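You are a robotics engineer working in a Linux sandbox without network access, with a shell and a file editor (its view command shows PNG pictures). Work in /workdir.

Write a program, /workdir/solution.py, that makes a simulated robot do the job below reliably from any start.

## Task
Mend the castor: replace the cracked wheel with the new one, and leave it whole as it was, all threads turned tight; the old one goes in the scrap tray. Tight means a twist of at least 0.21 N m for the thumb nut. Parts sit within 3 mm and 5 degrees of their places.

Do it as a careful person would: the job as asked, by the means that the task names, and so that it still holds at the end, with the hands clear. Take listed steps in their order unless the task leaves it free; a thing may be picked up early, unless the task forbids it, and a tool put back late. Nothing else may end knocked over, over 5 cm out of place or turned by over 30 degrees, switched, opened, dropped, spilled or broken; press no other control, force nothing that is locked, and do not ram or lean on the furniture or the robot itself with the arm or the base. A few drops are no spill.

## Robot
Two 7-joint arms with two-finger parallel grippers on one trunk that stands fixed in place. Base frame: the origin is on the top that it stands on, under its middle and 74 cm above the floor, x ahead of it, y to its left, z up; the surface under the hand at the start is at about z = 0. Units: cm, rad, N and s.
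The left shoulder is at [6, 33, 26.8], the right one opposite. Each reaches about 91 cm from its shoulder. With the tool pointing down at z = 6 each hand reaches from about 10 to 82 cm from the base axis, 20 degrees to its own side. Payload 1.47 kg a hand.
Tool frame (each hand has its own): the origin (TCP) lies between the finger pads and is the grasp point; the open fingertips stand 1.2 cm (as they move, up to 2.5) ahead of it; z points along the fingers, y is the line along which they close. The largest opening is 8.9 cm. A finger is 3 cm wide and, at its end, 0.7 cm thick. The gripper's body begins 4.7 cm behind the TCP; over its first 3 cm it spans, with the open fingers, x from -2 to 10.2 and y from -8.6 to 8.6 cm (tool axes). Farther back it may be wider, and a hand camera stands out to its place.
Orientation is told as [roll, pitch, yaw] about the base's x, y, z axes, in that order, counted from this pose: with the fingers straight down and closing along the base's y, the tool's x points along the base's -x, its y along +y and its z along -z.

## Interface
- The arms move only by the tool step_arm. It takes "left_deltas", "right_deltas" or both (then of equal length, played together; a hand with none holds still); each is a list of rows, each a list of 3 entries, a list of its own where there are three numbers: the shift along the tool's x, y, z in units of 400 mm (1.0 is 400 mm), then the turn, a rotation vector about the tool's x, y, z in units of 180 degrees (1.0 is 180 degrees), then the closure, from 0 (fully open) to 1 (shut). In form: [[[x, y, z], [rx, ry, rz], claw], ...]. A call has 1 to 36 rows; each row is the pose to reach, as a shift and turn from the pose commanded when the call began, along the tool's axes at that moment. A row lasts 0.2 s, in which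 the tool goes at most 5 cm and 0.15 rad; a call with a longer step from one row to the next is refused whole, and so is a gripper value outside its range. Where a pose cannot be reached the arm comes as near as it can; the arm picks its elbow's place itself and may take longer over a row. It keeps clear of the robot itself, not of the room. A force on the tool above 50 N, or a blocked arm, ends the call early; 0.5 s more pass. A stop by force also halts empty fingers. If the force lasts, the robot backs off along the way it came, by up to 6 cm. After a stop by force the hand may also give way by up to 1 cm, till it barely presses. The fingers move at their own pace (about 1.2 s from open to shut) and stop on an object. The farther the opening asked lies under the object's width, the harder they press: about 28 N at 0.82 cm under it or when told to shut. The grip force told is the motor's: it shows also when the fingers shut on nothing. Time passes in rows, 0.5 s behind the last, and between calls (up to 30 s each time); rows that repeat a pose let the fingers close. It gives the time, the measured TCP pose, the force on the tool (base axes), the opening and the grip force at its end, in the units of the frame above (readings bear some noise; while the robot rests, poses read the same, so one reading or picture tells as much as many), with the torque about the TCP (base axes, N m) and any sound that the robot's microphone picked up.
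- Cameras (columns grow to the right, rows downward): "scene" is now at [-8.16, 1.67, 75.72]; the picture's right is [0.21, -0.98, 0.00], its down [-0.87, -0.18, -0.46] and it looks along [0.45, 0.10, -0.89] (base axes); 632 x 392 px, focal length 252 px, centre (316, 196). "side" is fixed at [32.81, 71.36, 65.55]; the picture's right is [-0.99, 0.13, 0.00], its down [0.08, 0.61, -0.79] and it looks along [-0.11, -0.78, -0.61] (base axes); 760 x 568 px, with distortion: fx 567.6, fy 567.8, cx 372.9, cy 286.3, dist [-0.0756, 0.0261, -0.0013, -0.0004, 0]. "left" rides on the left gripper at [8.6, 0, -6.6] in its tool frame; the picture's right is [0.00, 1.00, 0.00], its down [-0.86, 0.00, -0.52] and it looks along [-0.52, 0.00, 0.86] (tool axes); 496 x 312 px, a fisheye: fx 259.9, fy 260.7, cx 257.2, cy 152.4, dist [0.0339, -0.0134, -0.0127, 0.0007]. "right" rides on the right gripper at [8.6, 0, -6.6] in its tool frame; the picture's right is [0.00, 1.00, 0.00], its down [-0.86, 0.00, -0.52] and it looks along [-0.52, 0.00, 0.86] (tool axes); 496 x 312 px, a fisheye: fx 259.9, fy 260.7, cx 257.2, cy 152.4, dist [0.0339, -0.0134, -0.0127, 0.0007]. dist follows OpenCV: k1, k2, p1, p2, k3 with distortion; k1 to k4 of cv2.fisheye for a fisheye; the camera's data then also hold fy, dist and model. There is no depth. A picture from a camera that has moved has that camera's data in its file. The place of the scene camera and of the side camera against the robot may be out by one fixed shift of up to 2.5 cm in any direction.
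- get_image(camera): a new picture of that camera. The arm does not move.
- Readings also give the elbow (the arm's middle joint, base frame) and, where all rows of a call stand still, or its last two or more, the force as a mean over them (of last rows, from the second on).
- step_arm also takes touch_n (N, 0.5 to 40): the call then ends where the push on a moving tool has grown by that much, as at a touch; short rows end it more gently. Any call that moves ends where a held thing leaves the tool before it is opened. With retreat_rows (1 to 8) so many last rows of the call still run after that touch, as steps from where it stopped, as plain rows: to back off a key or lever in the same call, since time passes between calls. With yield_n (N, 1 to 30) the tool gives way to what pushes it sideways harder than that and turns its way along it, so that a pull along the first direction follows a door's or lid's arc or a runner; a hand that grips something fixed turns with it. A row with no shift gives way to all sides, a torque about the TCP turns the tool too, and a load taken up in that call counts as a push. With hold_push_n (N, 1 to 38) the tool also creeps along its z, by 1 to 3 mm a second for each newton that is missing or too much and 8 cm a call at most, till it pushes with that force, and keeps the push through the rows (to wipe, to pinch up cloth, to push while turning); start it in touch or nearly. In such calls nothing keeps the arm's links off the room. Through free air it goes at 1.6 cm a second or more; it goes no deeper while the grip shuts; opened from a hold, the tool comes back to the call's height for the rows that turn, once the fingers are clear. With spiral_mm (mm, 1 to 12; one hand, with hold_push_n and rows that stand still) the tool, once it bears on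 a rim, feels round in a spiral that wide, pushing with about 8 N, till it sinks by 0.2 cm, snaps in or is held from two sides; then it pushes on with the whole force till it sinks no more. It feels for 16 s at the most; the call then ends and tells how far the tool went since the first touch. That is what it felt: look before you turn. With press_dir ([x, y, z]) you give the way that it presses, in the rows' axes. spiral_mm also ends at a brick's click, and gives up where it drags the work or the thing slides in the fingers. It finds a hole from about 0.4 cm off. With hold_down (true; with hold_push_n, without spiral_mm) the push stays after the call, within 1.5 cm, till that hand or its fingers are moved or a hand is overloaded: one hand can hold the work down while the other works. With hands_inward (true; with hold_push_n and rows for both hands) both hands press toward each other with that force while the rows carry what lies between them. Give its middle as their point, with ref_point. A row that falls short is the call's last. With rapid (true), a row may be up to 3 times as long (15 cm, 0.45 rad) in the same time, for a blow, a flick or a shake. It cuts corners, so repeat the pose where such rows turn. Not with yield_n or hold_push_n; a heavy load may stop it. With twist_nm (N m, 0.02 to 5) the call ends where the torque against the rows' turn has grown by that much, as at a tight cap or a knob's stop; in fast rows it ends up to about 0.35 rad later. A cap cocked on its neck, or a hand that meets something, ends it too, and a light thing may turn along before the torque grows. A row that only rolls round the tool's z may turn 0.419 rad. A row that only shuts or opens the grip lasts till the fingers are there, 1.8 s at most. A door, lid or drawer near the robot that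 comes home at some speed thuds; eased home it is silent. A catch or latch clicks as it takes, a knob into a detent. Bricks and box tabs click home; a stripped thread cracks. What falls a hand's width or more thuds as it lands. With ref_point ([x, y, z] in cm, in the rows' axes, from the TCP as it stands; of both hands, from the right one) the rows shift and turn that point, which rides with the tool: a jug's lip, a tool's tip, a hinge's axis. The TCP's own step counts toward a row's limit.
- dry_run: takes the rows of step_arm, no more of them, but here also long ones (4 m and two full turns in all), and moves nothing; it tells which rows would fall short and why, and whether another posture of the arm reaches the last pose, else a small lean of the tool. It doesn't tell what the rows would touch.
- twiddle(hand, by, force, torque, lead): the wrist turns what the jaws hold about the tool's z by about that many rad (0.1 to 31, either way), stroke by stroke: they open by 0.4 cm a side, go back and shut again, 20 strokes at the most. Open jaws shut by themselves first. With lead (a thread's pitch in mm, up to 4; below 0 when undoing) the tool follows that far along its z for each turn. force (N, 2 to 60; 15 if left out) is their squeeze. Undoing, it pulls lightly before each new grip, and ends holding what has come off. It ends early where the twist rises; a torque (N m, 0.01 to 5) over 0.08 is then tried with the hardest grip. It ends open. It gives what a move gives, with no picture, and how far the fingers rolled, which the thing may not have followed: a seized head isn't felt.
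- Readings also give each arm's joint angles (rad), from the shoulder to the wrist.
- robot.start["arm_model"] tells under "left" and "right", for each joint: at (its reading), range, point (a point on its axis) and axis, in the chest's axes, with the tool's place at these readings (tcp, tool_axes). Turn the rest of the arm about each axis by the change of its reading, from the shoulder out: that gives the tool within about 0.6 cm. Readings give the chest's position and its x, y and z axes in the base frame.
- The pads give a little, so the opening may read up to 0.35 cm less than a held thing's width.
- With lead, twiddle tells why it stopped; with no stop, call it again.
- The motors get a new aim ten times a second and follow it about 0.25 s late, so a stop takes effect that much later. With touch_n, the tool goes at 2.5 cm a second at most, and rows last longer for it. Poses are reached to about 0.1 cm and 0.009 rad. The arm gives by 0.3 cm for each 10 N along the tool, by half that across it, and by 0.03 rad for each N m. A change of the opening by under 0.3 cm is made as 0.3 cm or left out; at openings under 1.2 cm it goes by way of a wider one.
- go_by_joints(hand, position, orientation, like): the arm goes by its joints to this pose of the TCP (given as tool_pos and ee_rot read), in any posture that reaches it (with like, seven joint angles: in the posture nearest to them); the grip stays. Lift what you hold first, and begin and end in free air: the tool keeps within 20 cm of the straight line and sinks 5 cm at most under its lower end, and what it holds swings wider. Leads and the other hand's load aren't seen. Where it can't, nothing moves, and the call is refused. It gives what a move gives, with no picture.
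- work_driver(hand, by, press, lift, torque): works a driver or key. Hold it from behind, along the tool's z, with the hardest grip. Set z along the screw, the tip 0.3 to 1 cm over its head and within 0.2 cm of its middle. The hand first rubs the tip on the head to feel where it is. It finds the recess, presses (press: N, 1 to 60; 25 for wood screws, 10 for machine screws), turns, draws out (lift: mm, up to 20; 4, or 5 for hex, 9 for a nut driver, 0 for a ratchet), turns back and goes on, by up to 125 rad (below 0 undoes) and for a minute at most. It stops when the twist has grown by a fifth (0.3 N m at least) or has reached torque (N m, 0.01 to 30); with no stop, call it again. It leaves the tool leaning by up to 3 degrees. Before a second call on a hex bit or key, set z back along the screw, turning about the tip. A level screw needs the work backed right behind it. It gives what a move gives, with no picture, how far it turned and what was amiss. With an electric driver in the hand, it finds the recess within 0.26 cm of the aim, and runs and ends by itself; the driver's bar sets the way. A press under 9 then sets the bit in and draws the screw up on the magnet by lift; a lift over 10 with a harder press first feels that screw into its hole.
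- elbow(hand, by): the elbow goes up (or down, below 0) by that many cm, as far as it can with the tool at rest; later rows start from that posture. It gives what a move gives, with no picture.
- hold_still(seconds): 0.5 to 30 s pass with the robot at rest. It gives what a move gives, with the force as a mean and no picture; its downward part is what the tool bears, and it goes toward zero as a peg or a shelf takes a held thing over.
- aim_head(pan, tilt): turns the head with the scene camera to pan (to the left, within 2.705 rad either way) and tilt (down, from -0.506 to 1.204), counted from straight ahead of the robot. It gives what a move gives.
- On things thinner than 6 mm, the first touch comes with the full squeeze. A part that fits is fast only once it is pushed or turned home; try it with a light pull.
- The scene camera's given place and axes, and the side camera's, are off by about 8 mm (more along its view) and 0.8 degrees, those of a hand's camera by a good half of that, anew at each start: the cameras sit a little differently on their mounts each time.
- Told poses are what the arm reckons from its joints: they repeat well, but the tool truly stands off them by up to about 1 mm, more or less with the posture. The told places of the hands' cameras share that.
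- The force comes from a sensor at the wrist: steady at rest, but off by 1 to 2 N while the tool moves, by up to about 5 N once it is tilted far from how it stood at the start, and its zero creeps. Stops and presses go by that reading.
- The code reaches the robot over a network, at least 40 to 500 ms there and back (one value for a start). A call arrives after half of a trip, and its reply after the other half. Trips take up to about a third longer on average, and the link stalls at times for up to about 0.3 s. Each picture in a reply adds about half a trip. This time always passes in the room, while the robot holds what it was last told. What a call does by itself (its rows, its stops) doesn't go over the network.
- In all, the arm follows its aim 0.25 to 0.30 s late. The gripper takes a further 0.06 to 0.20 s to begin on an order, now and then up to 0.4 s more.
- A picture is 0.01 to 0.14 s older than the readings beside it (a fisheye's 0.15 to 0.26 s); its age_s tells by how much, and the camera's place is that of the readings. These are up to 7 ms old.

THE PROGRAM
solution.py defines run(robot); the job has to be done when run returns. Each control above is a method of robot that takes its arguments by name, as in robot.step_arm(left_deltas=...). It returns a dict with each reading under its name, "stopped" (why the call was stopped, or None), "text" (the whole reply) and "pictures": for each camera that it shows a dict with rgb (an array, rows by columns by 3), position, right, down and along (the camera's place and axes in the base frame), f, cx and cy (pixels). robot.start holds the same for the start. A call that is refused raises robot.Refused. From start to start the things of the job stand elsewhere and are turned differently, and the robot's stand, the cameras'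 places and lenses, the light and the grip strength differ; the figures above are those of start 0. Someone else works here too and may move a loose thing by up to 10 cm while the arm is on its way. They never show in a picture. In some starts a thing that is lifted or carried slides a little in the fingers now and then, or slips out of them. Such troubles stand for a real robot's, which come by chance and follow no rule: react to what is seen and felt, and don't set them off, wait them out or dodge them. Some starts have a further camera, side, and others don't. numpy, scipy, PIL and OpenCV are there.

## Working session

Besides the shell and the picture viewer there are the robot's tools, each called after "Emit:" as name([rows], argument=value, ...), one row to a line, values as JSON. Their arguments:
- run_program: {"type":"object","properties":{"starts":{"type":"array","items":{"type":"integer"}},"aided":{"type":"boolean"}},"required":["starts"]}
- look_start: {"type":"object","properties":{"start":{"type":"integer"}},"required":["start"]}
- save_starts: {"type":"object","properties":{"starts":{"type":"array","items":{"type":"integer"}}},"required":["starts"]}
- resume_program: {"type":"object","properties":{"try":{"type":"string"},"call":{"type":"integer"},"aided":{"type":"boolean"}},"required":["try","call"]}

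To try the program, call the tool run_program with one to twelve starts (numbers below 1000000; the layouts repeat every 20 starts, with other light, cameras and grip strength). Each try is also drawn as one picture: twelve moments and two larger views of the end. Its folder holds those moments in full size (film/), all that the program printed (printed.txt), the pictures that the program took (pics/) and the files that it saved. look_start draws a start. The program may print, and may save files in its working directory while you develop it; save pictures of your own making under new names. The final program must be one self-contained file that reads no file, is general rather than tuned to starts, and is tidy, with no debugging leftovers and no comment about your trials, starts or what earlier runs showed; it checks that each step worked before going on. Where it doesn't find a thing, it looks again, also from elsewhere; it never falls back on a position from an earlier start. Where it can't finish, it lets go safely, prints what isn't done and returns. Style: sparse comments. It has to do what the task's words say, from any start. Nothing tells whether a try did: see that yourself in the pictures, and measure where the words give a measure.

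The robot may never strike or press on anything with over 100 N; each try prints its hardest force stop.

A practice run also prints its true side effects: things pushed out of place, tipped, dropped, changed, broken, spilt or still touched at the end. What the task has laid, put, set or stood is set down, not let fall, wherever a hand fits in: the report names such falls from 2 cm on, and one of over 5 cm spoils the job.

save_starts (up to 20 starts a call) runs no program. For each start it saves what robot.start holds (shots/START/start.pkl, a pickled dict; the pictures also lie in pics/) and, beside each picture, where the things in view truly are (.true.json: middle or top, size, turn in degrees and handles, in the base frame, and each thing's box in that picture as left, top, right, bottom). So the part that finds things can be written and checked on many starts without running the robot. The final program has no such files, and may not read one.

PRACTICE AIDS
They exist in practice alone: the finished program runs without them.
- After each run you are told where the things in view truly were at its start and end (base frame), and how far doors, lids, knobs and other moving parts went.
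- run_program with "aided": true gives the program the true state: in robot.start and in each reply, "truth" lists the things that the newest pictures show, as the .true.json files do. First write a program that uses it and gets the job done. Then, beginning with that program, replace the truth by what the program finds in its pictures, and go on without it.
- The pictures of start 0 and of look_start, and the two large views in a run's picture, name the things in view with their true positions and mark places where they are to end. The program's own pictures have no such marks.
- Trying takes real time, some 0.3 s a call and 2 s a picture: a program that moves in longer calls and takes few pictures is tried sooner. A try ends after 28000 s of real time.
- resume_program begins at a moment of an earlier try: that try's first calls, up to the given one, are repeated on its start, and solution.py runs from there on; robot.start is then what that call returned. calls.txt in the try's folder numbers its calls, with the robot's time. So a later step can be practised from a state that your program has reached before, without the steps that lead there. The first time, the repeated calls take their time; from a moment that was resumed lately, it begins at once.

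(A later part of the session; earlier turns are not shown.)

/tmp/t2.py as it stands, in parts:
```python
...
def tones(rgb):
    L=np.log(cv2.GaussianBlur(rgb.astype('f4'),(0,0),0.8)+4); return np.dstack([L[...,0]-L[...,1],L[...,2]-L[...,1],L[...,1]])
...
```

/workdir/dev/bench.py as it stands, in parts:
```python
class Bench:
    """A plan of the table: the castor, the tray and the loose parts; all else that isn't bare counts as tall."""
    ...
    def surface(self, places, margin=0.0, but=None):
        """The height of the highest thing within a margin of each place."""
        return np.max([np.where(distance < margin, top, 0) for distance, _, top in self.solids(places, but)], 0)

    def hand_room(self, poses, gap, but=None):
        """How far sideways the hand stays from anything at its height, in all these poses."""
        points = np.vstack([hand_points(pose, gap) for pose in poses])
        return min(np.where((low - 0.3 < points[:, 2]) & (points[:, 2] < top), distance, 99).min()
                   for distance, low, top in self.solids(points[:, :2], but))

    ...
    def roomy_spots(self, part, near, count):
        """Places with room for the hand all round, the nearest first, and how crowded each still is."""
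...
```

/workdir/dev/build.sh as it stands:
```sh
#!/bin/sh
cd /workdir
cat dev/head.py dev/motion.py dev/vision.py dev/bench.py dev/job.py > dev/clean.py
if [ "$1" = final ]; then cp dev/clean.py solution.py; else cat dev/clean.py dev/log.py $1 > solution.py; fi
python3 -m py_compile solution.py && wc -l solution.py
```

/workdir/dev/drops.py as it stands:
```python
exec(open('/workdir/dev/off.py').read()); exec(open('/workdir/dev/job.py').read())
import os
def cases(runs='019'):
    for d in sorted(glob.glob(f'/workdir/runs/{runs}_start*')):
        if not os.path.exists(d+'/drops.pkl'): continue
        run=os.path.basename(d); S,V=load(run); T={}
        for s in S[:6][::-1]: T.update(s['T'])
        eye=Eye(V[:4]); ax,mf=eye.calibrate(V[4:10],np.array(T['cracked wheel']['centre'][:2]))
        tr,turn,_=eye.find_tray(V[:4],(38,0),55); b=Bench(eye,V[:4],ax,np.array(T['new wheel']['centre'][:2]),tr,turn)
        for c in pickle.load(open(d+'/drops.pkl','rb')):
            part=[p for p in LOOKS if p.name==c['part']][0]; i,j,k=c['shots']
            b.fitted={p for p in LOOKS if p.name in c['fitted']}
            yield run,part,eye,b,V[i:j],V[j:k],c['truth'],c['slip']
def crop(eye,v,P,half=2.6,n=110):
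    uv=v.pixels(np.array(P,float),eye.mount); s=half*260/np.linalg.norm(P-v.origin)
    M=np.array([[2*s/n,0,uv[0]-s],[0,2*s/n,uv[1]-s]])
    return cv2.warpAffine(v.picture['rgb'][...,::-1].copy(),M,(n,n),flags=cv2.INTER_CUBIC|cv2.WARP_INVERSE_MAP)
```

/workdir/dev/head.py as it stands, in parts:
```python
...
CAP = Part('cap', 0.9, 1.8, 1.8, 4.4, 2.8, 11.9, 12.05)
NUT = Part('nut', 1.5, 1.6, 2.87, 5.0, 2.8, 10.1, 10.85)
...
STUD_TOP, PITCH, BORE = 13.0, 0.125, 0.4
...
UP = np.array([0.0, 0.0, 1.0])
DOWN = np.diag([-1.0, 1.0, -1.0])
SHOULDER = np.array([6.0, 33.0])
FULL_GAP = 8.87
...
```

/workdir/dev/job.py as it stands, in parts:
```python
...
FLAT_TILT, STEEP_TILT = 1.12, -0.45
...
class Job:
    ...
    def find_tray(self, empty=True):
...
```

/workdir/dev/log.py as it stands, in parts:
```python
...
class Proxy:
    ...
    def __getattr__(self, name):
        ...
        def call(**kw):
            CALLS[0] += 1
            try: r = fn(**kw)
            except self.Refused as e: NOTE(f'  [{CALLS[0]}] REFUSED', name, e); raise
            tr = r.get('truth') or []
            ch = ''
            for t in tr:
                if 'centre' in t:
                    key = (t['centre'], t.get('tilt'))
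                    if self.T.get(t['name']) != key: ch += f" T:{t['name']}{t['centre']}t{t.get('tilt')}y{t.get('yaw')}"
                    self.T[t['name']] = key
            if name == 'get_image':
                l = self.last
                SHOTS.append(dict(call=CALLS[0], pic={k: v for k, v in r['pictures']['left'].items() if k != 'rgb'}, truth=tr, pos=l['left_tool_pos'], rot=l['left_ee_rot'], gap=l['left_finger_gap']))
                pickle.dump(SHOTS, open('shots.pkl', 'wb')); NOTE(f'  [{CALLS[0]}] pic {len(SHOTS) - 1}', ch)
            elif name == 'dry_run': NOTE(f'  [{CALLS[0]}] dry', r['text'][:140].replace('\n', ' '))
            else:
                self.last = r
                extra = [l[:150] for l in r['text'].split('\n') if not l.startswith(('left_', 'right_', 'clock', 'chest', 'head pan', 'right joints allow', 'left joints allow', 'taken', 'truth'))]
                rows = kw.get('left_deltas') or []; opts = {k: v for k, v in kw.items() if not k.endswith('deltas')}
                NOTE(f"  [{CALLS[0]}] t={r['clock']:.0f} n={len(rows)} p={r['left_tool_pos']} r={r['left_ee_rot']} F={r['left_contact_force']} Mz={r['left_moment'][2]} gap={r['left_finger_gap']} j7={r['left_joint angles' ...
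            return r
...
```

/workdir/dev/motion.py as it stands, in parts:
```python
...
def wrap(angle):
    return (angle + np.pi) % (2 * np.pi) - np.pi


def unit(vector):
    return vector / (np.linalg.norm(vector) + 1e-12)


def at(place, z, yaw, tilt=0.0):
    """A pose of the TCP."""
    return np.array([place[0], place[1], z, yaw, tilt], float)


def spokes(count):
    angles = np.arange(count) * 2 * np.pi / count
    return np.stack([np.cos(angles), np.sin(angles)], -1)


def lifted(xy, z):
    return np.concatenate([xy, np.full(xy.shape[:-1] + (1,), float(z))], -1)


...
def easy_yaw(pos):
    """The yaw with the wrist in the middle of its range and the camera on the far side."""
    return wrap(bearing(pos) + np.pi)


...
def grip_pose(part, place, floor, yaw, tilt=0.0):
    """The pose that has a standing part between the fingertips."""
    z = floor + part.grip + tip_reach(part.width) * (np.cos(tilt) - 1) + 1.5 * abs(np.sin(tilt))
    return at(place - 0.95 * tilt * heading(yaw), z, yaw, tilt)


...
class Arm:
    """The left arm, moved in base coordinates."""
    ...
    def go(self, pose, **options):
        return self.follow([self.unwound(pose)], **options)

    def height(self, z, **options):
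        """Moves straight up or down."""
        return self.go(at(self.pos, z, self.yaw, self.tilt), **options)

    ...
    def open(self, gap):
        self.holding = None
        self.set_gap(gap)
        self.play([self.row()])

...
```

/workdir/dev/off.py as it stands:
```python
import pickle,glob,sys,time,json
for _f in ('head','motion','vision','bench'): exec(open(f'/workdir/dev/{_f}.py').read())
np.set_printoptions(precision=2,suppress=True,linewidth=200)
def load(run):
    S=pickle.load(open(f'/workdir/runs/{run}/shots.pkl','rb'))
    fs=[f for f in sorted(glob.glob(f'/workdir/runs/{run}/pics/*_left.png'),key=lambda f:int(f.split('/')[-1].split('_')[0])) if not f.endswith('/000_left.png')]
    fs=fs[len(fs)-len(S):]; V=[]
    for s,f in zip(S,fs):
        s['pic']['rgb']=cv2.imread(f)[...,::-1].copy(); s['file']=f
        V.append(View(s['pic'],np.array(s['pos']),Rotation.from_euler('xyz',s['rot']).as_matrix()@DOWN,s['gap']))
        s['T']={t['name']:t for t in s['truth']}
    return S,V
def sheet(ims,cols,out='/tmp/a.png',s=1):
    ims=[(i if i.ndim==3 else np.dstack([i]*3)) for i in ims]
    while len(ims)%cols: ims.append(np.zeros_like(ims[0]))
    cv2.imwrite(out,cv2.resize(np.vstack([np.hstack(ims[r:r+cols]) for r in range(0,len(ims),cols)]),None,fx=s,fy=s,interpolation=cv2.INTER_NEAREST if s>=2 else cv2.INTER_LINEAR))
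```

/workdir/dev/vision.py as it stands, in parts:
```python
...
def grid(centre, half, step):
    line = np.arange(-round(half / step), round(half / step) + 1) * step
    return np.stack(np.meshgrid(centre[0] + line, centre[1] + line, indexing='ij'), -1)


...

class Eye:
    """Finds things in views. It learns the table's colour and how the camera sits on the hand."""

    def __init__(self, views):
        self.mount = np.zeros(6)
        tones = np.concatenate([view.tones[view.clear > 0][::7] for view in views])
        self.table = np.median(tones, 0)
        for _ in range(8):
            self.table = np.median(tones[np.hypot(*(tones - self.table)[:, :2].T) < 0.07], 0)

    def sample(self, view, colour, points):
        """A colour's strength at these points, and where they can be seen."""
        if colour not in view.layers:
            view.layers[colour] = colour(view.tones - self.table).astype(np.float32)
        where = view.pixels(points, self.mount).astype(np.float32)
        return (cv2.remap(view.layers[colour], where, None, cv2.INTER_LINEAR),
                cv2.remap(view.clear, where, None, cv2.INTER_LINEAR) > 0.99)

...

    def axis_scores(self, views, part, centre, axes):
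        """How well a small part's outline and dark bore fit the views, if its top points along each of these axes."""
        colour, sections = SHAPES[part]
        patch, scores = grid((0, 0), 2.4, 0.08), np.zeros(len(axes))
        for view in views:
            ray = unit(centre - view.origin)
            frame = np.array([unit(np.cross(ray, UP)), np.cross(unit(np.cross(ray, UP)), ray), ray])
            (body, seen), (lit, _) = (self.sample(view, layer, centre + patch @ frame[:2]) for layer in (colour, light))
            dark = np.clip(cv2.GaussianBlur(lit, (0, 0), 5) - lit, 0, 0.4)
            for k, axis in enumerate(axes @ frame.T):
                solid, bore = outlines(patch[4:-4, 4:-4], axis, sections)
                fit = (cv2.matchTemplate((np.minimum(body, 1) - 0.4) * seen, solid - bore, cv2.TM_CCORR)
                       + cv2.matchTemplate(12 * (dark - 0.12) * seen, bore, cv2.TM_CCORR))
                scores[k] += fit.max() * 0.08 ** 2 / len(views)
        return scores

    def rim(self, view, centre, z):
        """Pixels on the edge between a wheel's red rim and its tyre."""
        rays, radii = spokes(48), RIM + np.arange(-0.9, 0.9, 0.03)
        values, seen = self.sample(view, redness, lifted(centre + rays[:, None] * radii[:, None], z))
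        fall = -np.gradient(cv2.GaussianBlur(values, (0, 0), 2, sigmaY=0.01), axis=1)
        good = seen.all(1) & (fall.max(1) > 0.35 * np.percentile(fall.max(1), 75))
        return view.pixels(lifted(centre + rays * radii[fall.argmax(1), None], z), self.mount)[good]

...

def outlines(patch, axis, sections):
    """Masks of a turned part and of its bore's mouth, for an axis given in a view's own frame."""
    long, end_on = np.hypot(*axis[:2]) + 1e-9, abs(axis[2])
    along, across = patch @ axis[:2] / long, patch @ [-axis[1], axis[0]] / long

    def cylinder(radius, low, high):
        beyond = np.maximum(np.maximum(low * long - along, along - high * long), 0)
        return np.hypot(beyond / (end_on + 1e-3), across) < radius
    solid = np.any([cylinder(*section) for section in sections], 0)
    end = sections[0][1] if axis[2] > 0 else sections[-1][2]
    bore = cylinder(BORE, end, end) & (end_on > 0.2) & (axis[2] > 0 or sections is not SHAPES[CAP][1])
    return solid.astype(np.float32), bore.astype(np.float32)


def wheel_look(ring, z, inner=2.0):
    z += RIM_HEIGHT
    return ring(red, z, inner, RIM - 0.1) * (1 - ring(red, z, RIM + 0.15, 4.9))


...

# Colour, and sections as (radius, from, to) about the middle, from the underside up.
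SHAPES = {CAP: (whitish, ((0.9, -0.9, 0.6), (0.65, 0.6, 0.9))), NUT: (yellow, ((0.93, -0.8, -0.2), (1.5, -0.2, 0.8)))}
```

View /tmp/a.png

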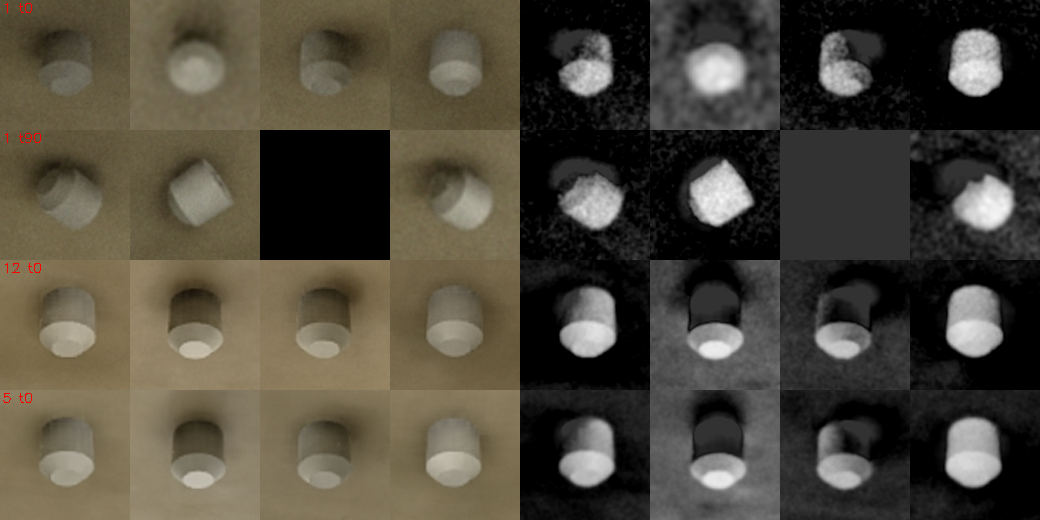

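```bash
cd /workdir && sed -i "s/ j7={r\['left_joint angles'\]\[6\]}/ j7={r['left_joint angles'][6]} j3={r['left_joint angles'][2]} ez={r['left_elbow'][2]}/" dev/log.py && cat > dev/ex16.py <<'E'


def run(robot):
    arm = Arm(robot); arm.claw = 1 - arm.gap / FULL_GAP
    def show(tag): print(tag, arm.pose.round(2), arm.last['left_elbow'], np.round(arm.last['left_joint angles'], 2), round(arm.last['clock']))
    show('now')
    arm.height(14)
    for by in (8, 30, 30):
        arm.last = robot.elbow(hand='left', by=by); show(f'up {by}'); print([l for l in arm.last['text'].split('\n') if not l.startswith(('left_', 'right_', 'clock', 'chest', 'head pan'))])
    p = np.array([48., 25.])
    arm.go(at(p, 12, easy_yaw(p))); show('plane')
    for t in (-0.45, 0.9, 0):
        arm.go(at(p, 12, easy_yaw(p), t)); show(f'tilt {t}')
    for w in (1.6, -1.6, 2.6):
        arm.go(at(p, 12, easy_yaw(p) + w, 0)); arm.go(at(p, 12, easy_yaw(p) + w, -0.45)); show(f'w {w} tilt'); arm.go(at(p, 12, easy_yaw(p) + w, 0)); show('back')
E
dev/build.sh dev/ex16.py; sed -n 272,279p runs/020_start5/calls.txt | cut -c1-150
```

```text
1242 solution.py
272 456.4 s step_arm
273 456.4 s dry_run
274 461.0 s step_arm
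275 462.7 s step_arm
276 462.8 s get_image
277 462.9 s dry_run
278 466.1 s step_arm
```

Emit:
resume_program(try="020_start5", call=272)

```text
start 5: the program ran to its end; ended at 495 s after 19 calls; force stops 0; side effects: none; picture: runs/021_start5/film.png
truly, at the start (base frame, cm): new wheel middle [12.0, -14.4, 1.8], turned 117.0 degrees; thread guard middle [27.9, -4.9, 9.6], turned -90.0 degrees; thumb nut middle [27.9, -4.9, 10.9], turned -90.0 degrees; axle cap middle [27.9, -4.9, 12.8], turned -90.0 degrees; cracked wheel middle [27.9, -4.9, 7.2], turned -90.0 degrees; castor scrap top [27.9, 25.1, 0.4], turned -90.0 degrees; leaflet middle [50.2, -22.9, 13.3], turned -92.0 degrees; scrap tray middle [27.9, 25.1, 2.0], turned -90.0 degrees
truly, at the end (base frame, cm): new wheel middle [12.0, -14.4, 1.8], turned 117.0 degrees; thread guard middle [27.9, -4.9, 9.6], turned -90.0 degrees; thumb nut middle [55.0, 20.1, 0.8], turned -62.0 degrees; axle cap middle [46.3, 17.4, 0.9], turned 128.0 degrees; cracked wheel middle [27.9, -4.9, 7.2], turned -90.0 degrees; castor scrap top [27.9, 25.1, 0.4], turned -90.0 degrees; scrap tray middle [27.9, 25.1, 2.0], turned -90.0 degrees
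now [54.99 19.94  6.86  2.1   0.  ] [28.11, 16.19, 37.39] [ 0.82  1.13 -1.15  1.39 -2.1  -1.29  1.7 ] 456
up 8 [55.   20.01 14.    2.1   0.  ] [28.09, 23.49, 44.31] [ 0.51  0.78 -0.48  1.24 -2.78 -1.2   2.12] 459
['left hand out of reach, approached as far as the arm can: row 1']
up 30 [54.99 19.99 13.98  2.1   0.  ] [28.19, 23.39, 44.19] [ 0.51  0.78 -0.48  1.23 -2.78 -1.2   2.12] 460
['left hand out of reach, approached as far as the arm can: row 1']
up 30 [54.99 19.99 13.98  2.1   0.  ] [28.19, 23.39, 44.19] [ 0.51  0.78 -0.48  1.24 -2.78 -1.2   2.12] 461
['left hand out of reach, approached as far as the arm can: row 1']
plane [48.06 25.01 11.98  2.95  0.01] [22.61, 21.4, 48.59] [ 0.82  0.63 -0.91  1.76 -2.58 -1.03  2.65] 463
tilt -0.45 [47.96 25.07 12.09  2.95 -0.45] [30.99, 21.61, 38.22] [ 0.57  1.06 -0.83  1.18 -2.57 -1.62  2.73] 464
tilt 0.9 [48.01 24.95 11.98  2.96  0.9 ] [8.79, 41.19, 55.3] [ 1.3  -0.31 -1.23  2.65 -2.81  0.32  2.54] 467
tilt 0 [48.02 25.1  11.89  2.95  0.  ] [22.6, 18.29, 46.6] [ 0.94  0.76 -1.14  1.79 -2.38 -1.11  2.49] 469
w 1.6 tilt [48.01 24.97 12.04 -1.73 -0.45] [25.9, 32.39, 48.91] [ 0.1   0.56 -0.27  1.75 -2.49 -1.09 -2.25] 478
back [47.99 25.03 12.03 -1.73 -0.01] [23.3, 26.11, 49.98] [ 0.5   0.51 -0.44  1.72 -2.88 -0.97 -1.78] 480
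w -1.6 tilt [48.01 24.89 11.99  1.35 -0.45] [18.71, 9.8, 40.51] [ 1.26  1.05 -1.38  1.75 -2.48 -1.1   1.13] 487
back [48.01 25.07 12.02  1.35 -0.01] [22.59, 17.21, 45.7] [ 0.98  0.81 -1.22  1.8  -2.31 -1.15  0.84] 488
w 2.6 tilt [47.99 24.87 12.05 -0.73 -0.45] [17.0, 31.5, 54.4] [ 0.38  0.22 -0.52  2.21 -2.29 -0.6  -1.53] 494
back [48.04 25.11 12.07 -0.73  0.  ] [22.91, 23.89, 49.49] [ 0.67  0.56 -0.69  1.74 -2.73 -0.99 -0.9 ] 495
```

```bash
cd /workdir && cat > /tmp/d1.py <<'E'
import re,sys,glob,numpy as np
from scipy.spatial.transform import Rotation
exec(open('/workdir/dev/head.py').read())
def rows(d):
    for l in open(d+'/log.txt'):
        m=re.search(r'\[(\d+)\] t=\S+ n=(\d+) p=(\[.*?\]) r=(\[.*?\]).* j7=(\S+)',l)
        if m:
            p=np.array(eval(m[3])); R=Rotation.from_euler('xyz',eval(m[4])).as_matrix()@DOWN
            yaw=np.arctan2(-R[0,1],R[1,1]); tilt=np.arctan2(R[2,0],-R[2,2]); w=wrap(yaw-np.arctan2(p[1]-33,p[0]-6)-np.pi)
            yield int(m[1]),p,w,tilt,wrap(float(m[5])-w)
for d in sorted(glob.glob('runs/018*')):
    x=np.array([r[4] for r in rows(d) if abs(r[3])<0.05]); print(d[9:],x.min().round(2),x.max().round(2),x[-1].round(2),end=' | ')
print()
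for d in ('runs/020_start2','runs/020_start5'):
    last=9
    for c,p,w,t,dr in rows(d):
        if abs(wrap(dr-last))>0.35 and c>50 and c<150: print(c,p.round(0),f'w{w:.1f} t{t:.2f} drift {dr:.2f}'); last=dr
    print()
E
python3 /tmp/d1.py
```

```text
Traceback (most recent call last):
  File "/tmp/d1.py", line 12, in <module>
    x=np.array([r[4] for r in rows(d) if abs(r[3])<0.05]); print(d[9:],x.min().round(2),x.max().round(2),x[-1].round(2),end=' | ')
                              ~~~~^^^
  File "/tmp/d1.py", line 9, in rows
    yaw=np.arctan2(-R[0,1],R[1,1]); tilt=np.arctan2(R[2,0],-R[2,2]); w=wrap(yaw-np.arctan2(p[1]-33,p[0]-6)-np.pi)
                                                                       ^^^^
NameError: name 'wrap' is not defined
```

```bash
cd /workdir && sed -i "s#^exec(open('/workdir/dev/head.py').read())#exec(open('/workdir/dev/head.py').read()+open('/workdir/dev/motion.py').read())#" /tmp/d1.py && python3 /tmp/d1.py
```

```text
start1 -0.26 0.73 0.24 | start10 -0.58 0.79 0.35 | start11 -0.23 0.71 0.27 | start13 -0.12 0.13 0.0 | start14 -0.5 0.61 0.19 | start16 -0.18 0.08 -0.18 | start17 -0.55 0.74 0.47 | start18 0.0 0.19 0.01 | start2 -0.71 0.2 0.08 | start6 -0.36 0.57 0.04 | start8 -0.48 0.19 0.07 | start9 -0.12 0.92 0.64 | 
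53 [46. 20. 26.] w-0.8 t-0.30 drift 0.15
56 [46. 20.  5.] w0.8 t-0.30 drift -0.37
59 [46. 20.  5.] w2.4 t-0.30 drift -0.73
61 [46. 20.  6.] w-0.3 t-0.04 drift -0.05
66 [46. 21.  7.] w-1.6 t1.12 drift -1.08
73 [46. 20. 26.] w-0.8 t-0.30 drift 0.16
76 [46. 20.  5.] w0.8 t-0.30 drift -0.34
79 [46. 20.  5.] w2.4 t-0.30 drift -0.71
81 [46. 20.  5.] w-0.4 t-0.08 drift 0.03
86 [46. 21.  6.] w-1.6 t1.12 drift -1.09
93 [46. 20. 26.] w-0.8 t-0.31 drift 0.16
96 [46. 20.  5.] w0.8 t-0.30 drift -0.35
99 [46. 20.  5.] w2.4 t-0.30 drift -0.72
101 [46. 21.  5.] w0.2 t0.46 drift 1.47
102 [47. 21.  6.] w-1.6 t1.12 drift 2.60
106 [46. 20.  6.] w-1.6 t-0.45 drift -3.01
112 [46. 20.  5.] w2.4 t-0.30 drift 2.46
115 [46. 20.  5.] w0.8 t-0.30 drift 2.89
126 [46. 20.  7.] w-2.0 t0.01 drift 2.34
127 [46. 21.  7.] w-1.6 t1.12 drift 1.94
133 [45. 21.  8.] w-1.9 t0.95 drift 2.33

51 [46. 17.  7.] w-2.2 t0.01 drift -0.04
53 [46. 17.  5.] w-2.4 t-0.30 drift 0.61
56 [46. 17.  5.] w-0.8 t-0.30 drift 0.17
59 [46. 17.  5.] w0.8 t-0.30 drift -0.40
69 [46. 18.  7.] w-1.6 t1.12 drift -1.08
76 [46. 17.  5.] w-0.8 t-0.30 drift 0.16
79 [46. 17.  5.] w0.8 t-0.31 drift -0.41
82 [46. 17.  5.] w2.4 t-0.30 drift -0.77
84 [47. 17.  6.] w-0.3 t-0.08 drift -0.08
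89 [46. 18.  7.] w-1.6 t1.12 drift -1.07
96 [46. 17.  5.] w-0.8 t-0.30 drift 0.18
99 [46. 17.  5.] w0.8 t-0.30 drift -0.39
102 [46. 17.  5.] w2.4 t-0.30 drift -0.76
104 [46. 18.  6.] w2.7 t0.00 drift -0.19
109 [46. 18.  7.] w-1.6 t1.12 drift -1.08
116 [46. 17.  5.] w-0.8 t-0.30 drift 0.15
119 [46. 17.  5.] w0.8 t-0.30 drift -0.41
124 [46. 17.  5.] w-0.4 t-0.09 drift -0.04
129 [46. 18.  7.] w-1.6 t1.12 drift -1.07
136 [46. 17.  5.] w-0.8 t-0.30 drift 0.18
139 [46. 17.  5.] w0.8 t-0.30 drift -0.38
142 [46. 17.  5.] w2.4 t-0.30 drift -0.77
144 [46. 17.  5.] w-0.3 t-0.08 drift -0.06
149 [46. 18.  6.] w-1.6 t1.12 drift -1.07
```

```bash
cd /workdir && cat > /tmp/e1.py <<'E'
exec(open('/workdir/dev/drops.py').read())
def strokes(image, floor):
    down, right = np.gradient(np.atleast_3d(image), axis=(0, 1))
    field = ((right + 1j * down) ** 2).sum(-1)
    field = field / (np.abs(field) + floor ** 2)
    return np.dstack([field.real, field.imag]).astype(np.float32)
def rings3(profile, axis):
    across = unit(np.cross(axis, [0.6, 0.64, 0.48]))
    circle = spokes(32) @ [across, np.cross(axis, across)]
    return np.array([r * circle + z * axis for r, z in profile])
def sketch(rings, size):
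    image = np.zeros((size, size), np.float32)
    order = np.arange(len(rings) - 1)
    for k in order if rings[0, :, 2].mean() > rings[-1, :, 2].mean() else order[::-1]:
        cv2.fillConvexPoly(image, cv2.convexHull((16 * rings[k:k + 2, :, 1::-1].reshape(-1, 2)).astype(np.int32)), 1.0, shift=4)
    return image
def template(rings, size):
    # rings in patch pixels, with depth
    image = np.zeros((size, size), np.uint8)
    order = np.arange(len(rings) - 1)
    for k in order if rings[0, :, 2].mean() > rings[-1, :, 2].mean() else order[::-1]:
        cv2.fillConvexPoly(image, cv2.convexHull((16 * rings[k:k + 2, :, 1::-1].reshape(-1, 2)).astype(np.int32)), int(k) + 1, shift=4)
    faces = (image[..., None] == order + 1).astype(np.float32)
    t = strokes(cv2.GaussianBlur(faces, (0, 0), 1.0), 0.25)
    return t / np.linalg.norm(t)
PROF = {CAP: ((0, -0.9), (0.4, -0.9), (0.9, -0.9), (0.9, 0.45), (0.45, 0.9), (0, 0.9)),
        NUT: ((0, -0.8), (0.4, -0.8), (0.93, -0.8), (0.93, -0.2), (1.5, -0.2), (1.5, 0.8), (0.4, 0.8), (0, 0.8))}
def axes_for(part):
    return np.vstack([UP, -UP, lifted(spokes(24), 0), lifted(spokes(24), -1 if part is CAP else 0.95) / (np.sqrt(2) if part is CAP else np.hypot(1, .95))])
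def tint(tones): return tones[..., 1]
def fit(eye, views, part, place, floor=0.0, thr=0.015, w=1.5, prof=None, dil=3):
    step = 0.06; patch, spots = grid((0, 0), 3.3, step), grid(place, 1.2, step); AX = axes_for(part); size = 71
    centre = np.r_[place, floor + 0.9]; scores = np.zeros((len(AX),) + spots.shape[:2])
    for view in views:
        ray = unit(centre - view.origin); dist = np.linalg.norm(centre - view.origin)
        frame = np.array([unit(np.cross(ray, UP)), np.cross(unit(np.cross(ray, UP)), ray), ray])
        (lit, seen), (blu, _) = (eye.sample(view, layer, centre + patch @ frame[:2]) for layer in (light, tint))
        edges = strokes(np.dstack([lit, w * blu]), thr) * seen[..., None]
        for k, axis in enumerate(AX):
            rings = rings3(prof or PROF[part], axis); height = floor - rings[..., 2].min()
            local = rings @ frame.T; local[..., :2] = local[..., :2] / (1 + local[..., 2:] / dist) / step + size // 2
            m = cv2.dilate(cv2.matchTemplate(edges, template(local, size), cv2.TM_CCORR), np.ones((dil, dil)))
            where = (lifted(spots, height) - centre) @ frame[1::-1].T / step + m.shape[0] // 2
            scores[k] += cv2.remap(m, where.astype(np.float32), None, cv2.INTER_LINEAR) / len(views)
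    k, i, j = np.unravel_index(scores.argmax(), scores.shape)
    tilts = np.round(np.degrees(np.arccos(AX[:, 2]))); best = scores.max((1, 2))
    return spots[i, j], AX[k], best[k], best[tilts != tilts[k]].max()
if __name__ == '__main__':
    C = []
    for run, part, eye, b, far, near, t, slip in [*cases('020'), *cases('019')]:
        if t and part in PROF and len(near) >= 2: C.append((run, part.name, eye, near, t))
    for run, name, eye, near, t in C:
        part = CAP if name == 'cap' else NUT; P = np.array(t['centre']); t0 = time.time()
        floor = 0 if P[2] < 1.6 else P[2] - 0.9
        p, a, s, s2 = fit(eye, near, part, P[:2] + [0.3, -0.4], floor)
        print(run[:3], run[9:], name, len(near), t['tilt'], f'{np.degrees(np.arccos(a[2])):.0f} e{np.linalg.norm(p - P[:2]):.2f} {s:.1f}/{s2:.1f}', 'X' * (abs(np.degrees(np.arccos(a[2])) - t['tilt']) > 12), end=' | ')
    print(time.time() - t0)
E
python3 /tmp/e1.py
```

```text
Traceback (most recent call last):
  File "/tmp/e1.py", line 56, in <module>
    print(run[:3], run[9:], name, len(near), t['tilt'], f'{np.degrees(np.arccos(a[2])):.0f} e{np.linalg.norm(p - P[:2]):.2f} {s:.1f}/{s2:.1f}', 'X' * (abs(np.degrees(np.arccos(a[2])) - t['tilt']) > 12), end=' | ')
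                                                                                                                                                ~~~~^~~~~~~~~~~~~~~~~~~~~~~~~~~~~~~~~~~~~~~~~~~~~~~~~~~~~
TypeError: can't multiply sequence by non-int of type 'numpy.bool'
```

```bash
cd /workdir && sed -i "s/'X' \* (abs/'X' * int(abs/" /tmp/e1.py && python3 /tmp/e1.py
```

```text
020 1 cap 4 0 0 e0.04 16.1/8.5  | 020 1 cap 3 90 90 e0.04 11.0/10.0  | 020 1 cap 3 180 180 e0.06 19.6/12.8  | 020 1 cap 3 135 135 e0.08 15.1/9.3  | 020 1 cap 4 90 135 e0.33 9.4/8.7 X | 020 1 cap 3 90 90 e0.10 15.4/11.1  | 020 1 cap 3 0 0 e0.08 16.8/9.3  | 020 12 cap 4 0 0 e0.10 16.2/7.8  | 020 12 cap 3 90 90 e0.06 11.2/10.3  | 020 12 cap 3 180 180 e0.02 19.4/10.0  | 020 12 cap 3 90 90 e0.04 12.0/11.3  | 020 12 cap 3 0 0 e0.06 15.8/8.3  | 020 12 cap 3 180 180 e0.14 19.1/10.5  | 020 12 cap 3 90 90 e0.08 12.2/11.1  | 020 12 nut 4 0 0 e0.02 25.6/17.7  | 020 12 nut 4 90 90 e0.10 20.7/11.5  | 020 12 nut 3 0 0 e0.10 25.6/18.3  | 020 2 cap 4 0 0 e0.07 16.8/9.8  | 020 2 cap 3 90 0 e0.06 10.2/9.3 X | 020 2 cap 3 180 180 e0.02 20.6/13.8  | 020 2 cap 3 90 90 e0.08 13.1/10.1  | 020 5 cap 4 0 0 e0.12 16.0/8.4  | 020 5 cap 3 90 90 e0.06 11.8/10.0  | 020 5 cap 3 180 180 e0.07 19.9/10.4  | 020 5 cap 3 90 90 e0.12 13.5/11.5  | 020 5 cap 3 0 0 e0.18 16.4/8.7  | 020 5 cap 3 180 180 e0.12 19.5/10.8  | 020 5 cap 3 90 90 e0.06 12.2/10.3  | 019 1 cap 4 90 90 e0.04 14.8/13.4  | 019 1 nut 4 0 0 e0.07 27.5/20.9  | 019 10 cap 4 0 0 e0.16 19.0/14.0  | 019 11 cap 4 90 135 e0.48 12.1/12.1 X | 019 11 nut 4 0 0 e0.14 27.8/18.6  | 019 12 cap 4 90 90 e0.04 15.9/12.1  | 019 12 nut 4 0 180 e0.21 30.0/28.2 X | 019 14 cap 4 90 90 e0.07 13.9/10.5  | 019 14 nut 4 0 0 e0.10 26.4/17.6  | 019 16 cap 4 0 0 e0.14 19.7/15.5  | 019 18 cap 4 90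 90 e0.07 14.9/12.2  | 019 18 nut 4 0 0 e0.02 28.4/25.7  | 019 2 cap 4 90 90 e0.17 13.3/10.1  | 019 2 nut 4 180 180 e0.06 30.3/27.7  | 019 3 cap 4 0 0 e0.12 18.0/14.3  | 019 3 nut 4 0 0 e0.36 12.1/11.4  | 019 5 cap 4 90 0 e0.27 12.3/12.2 X | 019 5 nut 5 180 180 e0.24 29.4/24.5  | 019 7 cap 4 135 135 e0.18 20.4/13.7  | 019 8 cap 4 0 0 e0.07 15.1/11.7  | 019 8 nut 4 180 180 e0.07 28.1/24.3  | 0.35044121742248535
```

```bash
cd /workdir && cat > /tmp/e2.py <<'E'
__name__='x'; exec(open('/tmp/e1.py').read())
C=[(run, part.name, eye, near, t) for run, part, eye, b, far, near, t, slip in [*cases('020'), *cases('019')] if t and part in PROF and len(near) >= 2]
ims=[]
for i in (1,4,18,22,31,42,2,34,38):
    run,name,eye,near,t=C[i]; P=np.array(t['centre'])
    row=[crop(eye,v,P,2.0,140) for v in near[:4]]; row+=[row[0]*0]*(4-len(row))
    row=[cv2.normalize(r,None,0,255,cv2.NORM_MINMAX) for r in row]
    cv2.putText(row[0],f"{run[:3]} {run[9:]} t{t['tilt']}",(2,12),0,0.45,(0,0,255),1); ims+=row
sheet(ims,8)
E
python3 /tmp/e2.py
```

```text
(no output)
```

View /tmp/a.png

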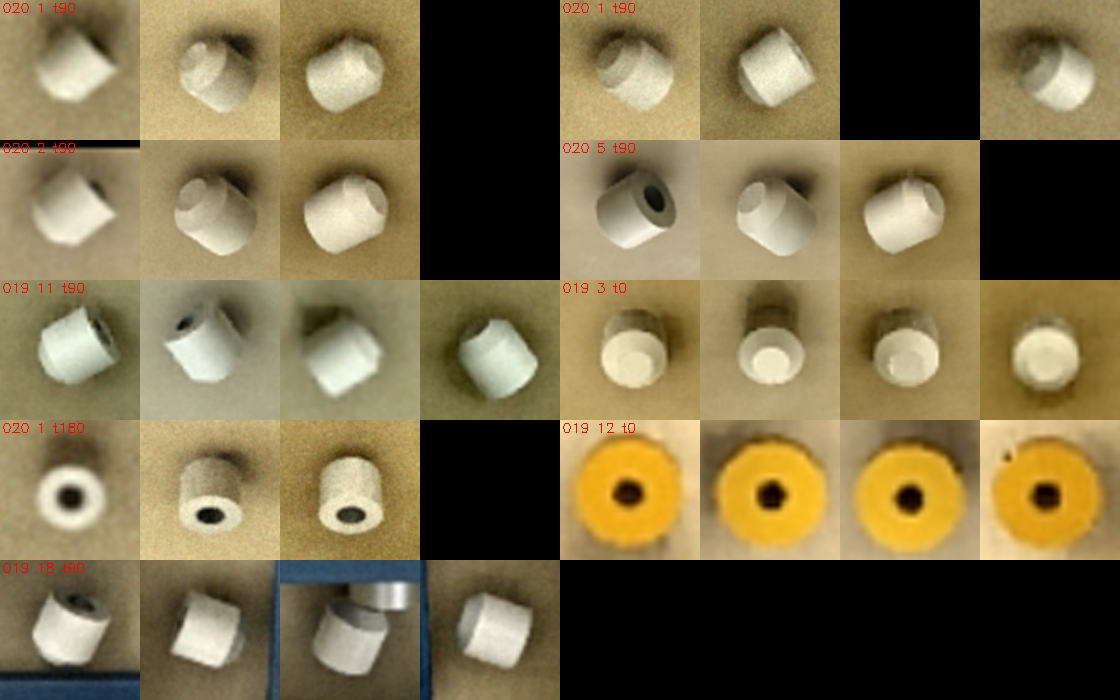

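```bash
cd /workdir && cat > /tmp/e3.py <<'E'
__name__='x'; src=open('/tmp/e1.py').read()
src=src.replace("return spots[i, j], AX[k], best[k], best[tilts != tilts[k]].max()","return spots[i,j], tilts, best")
src=src.replace("edges = strokes(np.dstack([lit, w * blu]), thr) * seen[..., None]","edges = strokes(np.dstack([lit, w * blu]), thr) * seen[..., None]; edges = edges - HP * cv2.GaussianBlur(edges, (0, 0), SG)")
exec(src)
C=[(run, part, eye, near, t) for run, part, eye, b, far, near, t, slip in [*cases('020'), *cases('019')] if t and part in PROF and len(near) >= 2 and t['tilt'] in (0,90,135,180)]
def ev(tag,which=CAP,**kw):
    M=[];E=[]
    for run,part,eye,near,t in C:
        if part is not which: continue
        P=np.array(t['centre']); p,tilts,best=fit(eye,near,part,P[:2]+[0.3,-0.4],0 if P[2]<1.6 else P[2]-0.9,**kw)
        M.append(best[tilts==t['tilt']].max()/best[tilts!=t['tilt']].max()); E.append(np.linalg.norm(p-P[:2]))
    print(tag,kw,np.sort(M)[:6].round(2),np.median(M).round(2),np.median(E).round(2),flush=True)
HP=0;SG=5
for thr in (0.008,0.015,0.03): ev('hp0',thr=thr)
HP=1
for SG in (3,6):
    for thr in (0.008,0.015,0.03): ev(f'hp{SG}',thr=thr)
SG=4
for w in (0,3): ev('w',w=w)
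for dil in (1,5): ev('d',dil=dil)
for sh,top,bo in ((0.45,0.45,0.35),(0.45,0.5,0.4),(0.5,0.5,0.4),(0.4,0.45,0.4),(0.55,0.5,0.4)):
    ev('p',prof=((0,-0.9),(bo,-0.9),(0.9,-0.9),(0.9,sh),(top,0.9),(0,0.9)))
E
python3 /tmp/e3.py
```

```text
hp0 {'thr': 0.008} [0.86 0.9  0.94 0.99 1.04 1.04] 1.27 0.07
hp0 {'thr': 0.015} [0.9  0.92 0.98 0.99 1.06 1.08] 1.32 0.08
hp0 {'thr': 0.03} [0.98 1.01 1.09 1.1  1.11 1.13] 1.4 0.07
hp3 {'thr': 0.008} [1.31 1.38 1.43 1.45 1.47 1.48] 1.92 0.07
hp3 {'thr': 0.015} [1.31 1.48 1.5  1.52 1.52 1.52] 1.88 0.07
hp3 {'thr': 0.03} [1.33 1.49 1.54 1.61 1.64 1.65] 1.9 0.07
hp6 {'thr': 0.008} [1.16 1.29 1.29 1.32 1.33 1.37] 1.67 0.07
hp6 {'thr': 0.015} [1.16 1.35 1.36 1.39 1.4  1.43] 1.68 0.07
hp6 {'thr': 0.03} [1.18 1.4  1.45 1.45 1.46 1.46] 1.72 0.07
w {'w': 0} [1.28 1.44 1.47 1.48 1.52 1.54] 1.87 0.07
w {'w': 3} [1.22 1.36 1.46 1.47 1.48 1.49] 1.84 0.07
d {'dil': 1} [1.42 1.44 1.55 1.59 1.63 1.65] 1.98 0.07
d {'dil': 5} [1.18 1.23 1.27 1.27 1.28 1.35] 1.8 0.12
p {'prof': ((0, -0.9), (0.35, -0.9), (0.9, -0.9), (0.9, 0.45), (0.45, 0.9), (0, 0.9))} [1.25 1.49 1.5  1.5  1.51 1.53] 1.85 0.07
p {'prof': ((0, -0.9), (0.4, -0.9), (0.9, -0.9), (0.9, 0.45), (0.5, 0.9), (0, 0.9))} [1.16 1.42 1.44 1.46 1.47 1.48] 1.79 0.07
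p {'prof': ((0, -0.9), (0.4, -0.9), (0.9, -0.9), (0.9, 0.5), (0.5, 0.9), (0, 0.9))} [1.27 1.38 1.41 1.44 1.45 1.45] 1.84 0.07
p {'prof': ((0, -0.9), (0.4, -0.9), (0.9, -0.9), (0.9, 0.4), (0.45, 0.9), (0, 0.9))} [1.21 1.4  1.43 1.47 1.5  1.54] 1.78 0.07
p {'prof': ((0, -0.9), (0.4, -0.9), (0.9, -0.9), (0.9, 0.55), (0.5, 0.9), (0, 0.9))} [1.34 1.37 1.4  1.41 1.41 1.45] 1.86 0.07
```

```bash
cd /workdir && python3 - <<'E'
s=open('/tmp/e3.py').read()
s=s[:s.index('HP=0;SG=5')]+'''
HP=1;SG=3
for thr in (0.015,0.03,0.05):
    for w in (0,1): ev('nut',NUT,thr=thr,w=w)
for dil in (1,3): ev('cap',thr=0.025,w=1,dil=dil); ev('nut',NUT,thr=0.025,w=1,dil=dil)
'''
exec(s)
E
```

```text
nut {'thr': 0.015, 'w': 0} [1.06 1.71 1.82 2.02 2.11 2.18] 2.21 0.09
nut {'thr': 0.015, 'w': 1} [0.82 1.11 1.13 1.23 1.33 1.4 ] 1.55 0.09
nut {'thr': 0.03, 'w': 0} [1.02 1.68 1.77 2.05 2.08 2.29] 2.3 0.09
nut {'thr': 0.03, 'w': 1} [0.79 1.23 1.35 1.36 1.45 1.62] 1.72 0.09
nut {'thr': 0.05, 'w': 0} [0.96 1.62 1.71 1.93 2.05 2.24] 2.28 0.09
nut {'thr': 0.05, 'w': 1} [0.8  1.32 1.47 1.56 1.57 1.88] 1.89 0.09
cap {'thr': 0.025, 'w': 1, 'dil': 1} [1.46 1.56 1.56 1.63 1.64 1.72] 2.04 0.07
nut {'thr': 0.025, 'w': 1, 'dil': 1} [0.82 1.29 1.3  1.37 1.4  1.65] 1.71 0.06
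cap {'thr': 0.025, 'w': 1, 'dil': 3} [1.34 1.49 1.53 1.58 1.6  1.63] 1.91 0.07
nut {'thr': 0.025, 'w': 1, 'dil': 3} [0.79 1.2  1.28 1.32 1.41 1.54] 1.66 0.09
```

```bash
cd /workdir && mkdir -p dev/old2 && cp dev/{head,motion,vision,bench,job}.py dev/old2/ && python3 - <<'E'
import re
p='dev/vision.py'; s=open(p).read()
a=s.index('    def axis_scores'); b=s.index('    def rim(')
s=s[:a]+'''    def find_pose(self, views, part, place):
        """Where a small part lies on the table and which way its top points, from the edges of its faces, and a score."""
        step, profile, axes = 0.06, *SHAPES[part]
        patch, spots, centre = grid((0, 0), 3.4, step), grid(place, 1.2, step), np.r_[place, part.height / 2]
        scores = np.zeros((len(axes),) + spots.shape[:2])
        for view in views:
            ray, distance = unit(centre - view.origin), np.linalg.norm(centre - view.origin)
            frame = np.array([unit(np.cross(ray, UP)), np.cross(unit(np.cross(ray, UP)), ray), ray])
            image, seen = self.sample(view, light, centre + patch @ frame[:2])
            edges = edge_field(image, 0.025) * seen[..., None]
            edges -= cv2.GaussianBlur(edges, (0, 0), 3)
            for score, axis in zip(scores, axes):
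                across = unit(np.cross(axis, [0.6, 0.64, 0.48]))
                rings = np.array([radius * spokes(32) @ [across, np.cross(axis, across)] + z * axis for radius, z in profile])
                local = rings @ frame.T
                fit = cv2.matchTemplate(edges, sketch(local / (1 + local[..., 2:] / distance) / step), cv2.TM_CCORR)
                where = (lifted(spots, -rings[..., 2].min()) - centre) @ frame[1::-1].T / step + len(fit) // 2
                score += cv2.remap(fit, where.astype(np.float32), None, cv2.INTER_LINEAR) / len(views)
        best, *spot = np.unravel_index(scores.argmax(), scores.shape)
        return spots[tuple(spot)], axes[best], float(scores.max())

'''+s[b:]
a=s.index('def outlines('); b=s.index('def wheel_look')
s=s[:a]+'''def edge_field(image, faint):
    """Each pixel's edge direction as a vector at twice its angle, so that dark on light equals light on dark."""
    down, right = np.gradient(np.atleast_3d(image), axis=(0, 1))
    field = ((right + 1j * down) ** 2).sum(-1)
    field /= np.abs(field) + faint ** 2
    return np.dstack([field.real, field.imag]).astype(np.float32)


def sketch(rings, size=71):
    """The edge field of a turned solid, given by rings of points (row, column, depth) about its middle."""
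    image, faces = np.zeros((size, size), np.uint8), np.arange(1, len(rings))
    for face in faces if rings[0, :, 2].mean() > rings[-1, :, 2].mean() else faces[::-1]:
        corners = 16 * (rings[face - 1:face + 1, :, 1::-1].reshape(-1, 2) + size // 2)
        cv2.fillConvexPoly(image, cv2.convexHull(corners.astype(np.int32)), int(face), shift=4)
    return unit(edge_field(cv2.GaussianBlur((image[..., None] == faces).astype(np.float32), (0, 0), 1.0), 0.25))


def rests(slant):
    """The ways that a small part's top can point: up, down, level, and at a slant all round."""
    return np.vstack([UP, -UP, lifted(spokes(24), 0), lifted(spokes(24), slant) / np.hypot(1, slant)])


'''+s[b:]
a=s.index('# Colour, and sections')
s=s[:a]+'''# Profiles as (radius, height about the middle), from the underside up.
SHAPES = {CAP: (((0, -0.9), (BORE, -0.9), (0.9, -0.9), (0.9, 0.45), (0.45, 0.9), (0, 0.9)), rests(-1.0)),
          NUT: (((0, -0.8), (BORE, -0.8), (0.93, -0.8), (0.93, -0.2), (1.5, -0.2), (1.5, 0.8), (BORE, 0.8), (0, 0.8)), rests(0.95))}
'''
s=s.replace("\n\n\n\nclass Eye","\n\n\nclass Eye")
open(p,'w').write(s)
E
cat > /tmp/e4.py <<'E'
exec(open('/workdir/dev/drops.py').read())
for run, part, eye, b, far, near, t, slip in [*cases('020'), *cases('019')]:
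    if t and part in SHAPES and len(near) >= 2 and t['centre'][2]<1.3:
        P=np.array(t['centre']); p,a,s=eye.find_pose(near,part,P[:2]+[0.5,-0.4]); _,_,s0=eye.find_pose(near,part,P[:2]+[3,3])
        e=np.degrees(np.arccos(a[2]))
        print(part.name[0],t['tilt'],f"{np.linalg.norm(p-P[:2]):.2f} {s:.1f}/{s0:.1f}",'X%d'%e if abs(e-t['tilt'])>12 else '',end='| ')
E
python3 /tmp/e4.py
```

```text
c 0 0.04 5.6/0.4 | c 90 0.11 4.1/0.5 | c 180 0.06 7.6/0.5 | c 135 0.04 6.3/0.5 | c 90 0.04 3.0/0.4 | c 90 0.10 5.5/0.4 | c 0 0.09 7.1/0.5 | c 0 0.09 5.9/0.4 | c 90 0.04 5.2/0.4 | c 180 0.03 7.2/0.6 | c 90 0.06 5.0/0.6 | c 0 0.04 5.2/0.3 | c 180 0.09 7.7/0.3 | c 90 0.04 5.1/0.6 | n 0 0.03 6.5/0.5 | n 0 0.03 6.4/0.4 | c 0 0.09 6.7/0.4 | c 90 0.06 4.2/0.5 | c 180 0.09 8.3/0.6 | c 90 0.09 5.6/0.6 | c 0 0.10 5.2/0.4 | c 90 0.06 4.7/0.4 | c 180 0.06 6.9/0.5 | c 90 0.10 5.3/0.6 | c 0 0.16 5.4/0.3 | c 180 0.10 7.1/0.3 | c 90 0.06 5.1/0.5 | c 90 0.06 5.2/1.5 | n 0 0.11 8.0/1.0 | c 90 0.16 4.4/0.2 | c 90 0.04 6.3/0.2 | n 0 0.16 5.0/1.5 | c 90 0.09 5.5/0.1 | c 90 0.06 5.4/0.9 | n 0 0.04 6.6/0.5 | c 90 0.04 4.2/0.3 | n 180 0.03 4.3/0.3 | c 0 0.09 6.0/0.3 | n 0 0.38 3.2/0.6 | c 90 0.10 4.5/0.5 | n 180 0.28 7.7/0.6 | c 135 0.17 7.1/1.5 | c 0 0.06 5.6/1.5 | n 180 0.06 7.4/1.1 | 
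```

```bash
cd /workdir && cat > dev/benches.py <<'E'
exec(open('/workdir/dev/off.py').read()); exec(open('/workdir/dev/job.py').read())
import os
def benches():
    for n in range(20):
        ds=[d for d in sorted(glob.glob(f'/workdir/runs/0*_start{n}')) if os.path.exists(d+'/shots.pkl') and d.split('/')[-1][:3] in ('013','014','015','018','019','020')]
        run=os.path.basename(ds[-1]); S,V=load(run); T={}
        for s in S[:6][::-1]: T.update(s['T'])
        eye=Eye(V[:4]); ax=np.array(T['cracked wheel']['centre'][:2])
        tr,turn,_=eye.find_tray(V[:4],(38,0),55); yield n,Bench(eye,V[:4],ax,np.array(T['new wheel']['centre'][:2]),tr,turn),T
def draw(b,marks=()):
    im=np.dstack([np.clip(b.surface(b.cells)*9+40*(b.surface(b.cells)>0),0,255).astype(np.uint8)]*3)
    for p,c in marks: cv2.circle(im,tuple(int(v) for v in ((np.array(p[:2])-b.cells[0,0])/0.5)[::-1]),2,c,-1)
    return im[::-1,::-1][60:220,:260].copy()
E
cat > /tmp/t1.py <<'E'
exec(open('/workdir/dev/benches.py').read())
ims=[]
for n,b,T in benches():
    marks=[]; t0=time.time()
    for place,cr in b.roomy_spots(CAP,b.axle,400):
        if cr>0: continue
        ok=[]
        for w in (-2.0,-1.6,1.6,2.0):
            poses=[grip_pose(CAP,place,0.1,easy_yaw(place)+w,t) for t in (0.0,STEEP_TILT,FLAT_TILT)]
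            if all(map(within_reach,poses)) and b.hand_room(poses,5,CAP)>2: ok.append(w)
        marks.append((place,(0,0,160) if not ok else (0,255,0) if min(ok)<0<max(ok) else (255,150,0) if ok[0]<0 else (0,255,255)))
    im=draw(b,marks+[(SHOULDER,(255,0,255))]); cv2.putText(im,str(n),(2,14),0,0.5,(0,0,255),1); ims.append(im)
sheet(ims,5); print(time.time()-t0)
E
python3 /tmp/t1.py
```

```text
Traceback (most recent call last):
  File "/tmp/t1.py", line 3, in <module>
    for n,b,T in benches():
                 ~~~~~~~^^
  File "<string>", line 6, in benches
  File "<string>", line 10, in load
  File "<string>", line 76, in __init__
cv2.error: OpenCV(4.12.0) /io/opencv/modules/imgproc/src/convhull.cpp:143: error: (-215:Assertion failed) total >= 0 && (depth == CV_32F || depth == CV_32S) in function 'convexHull'
```

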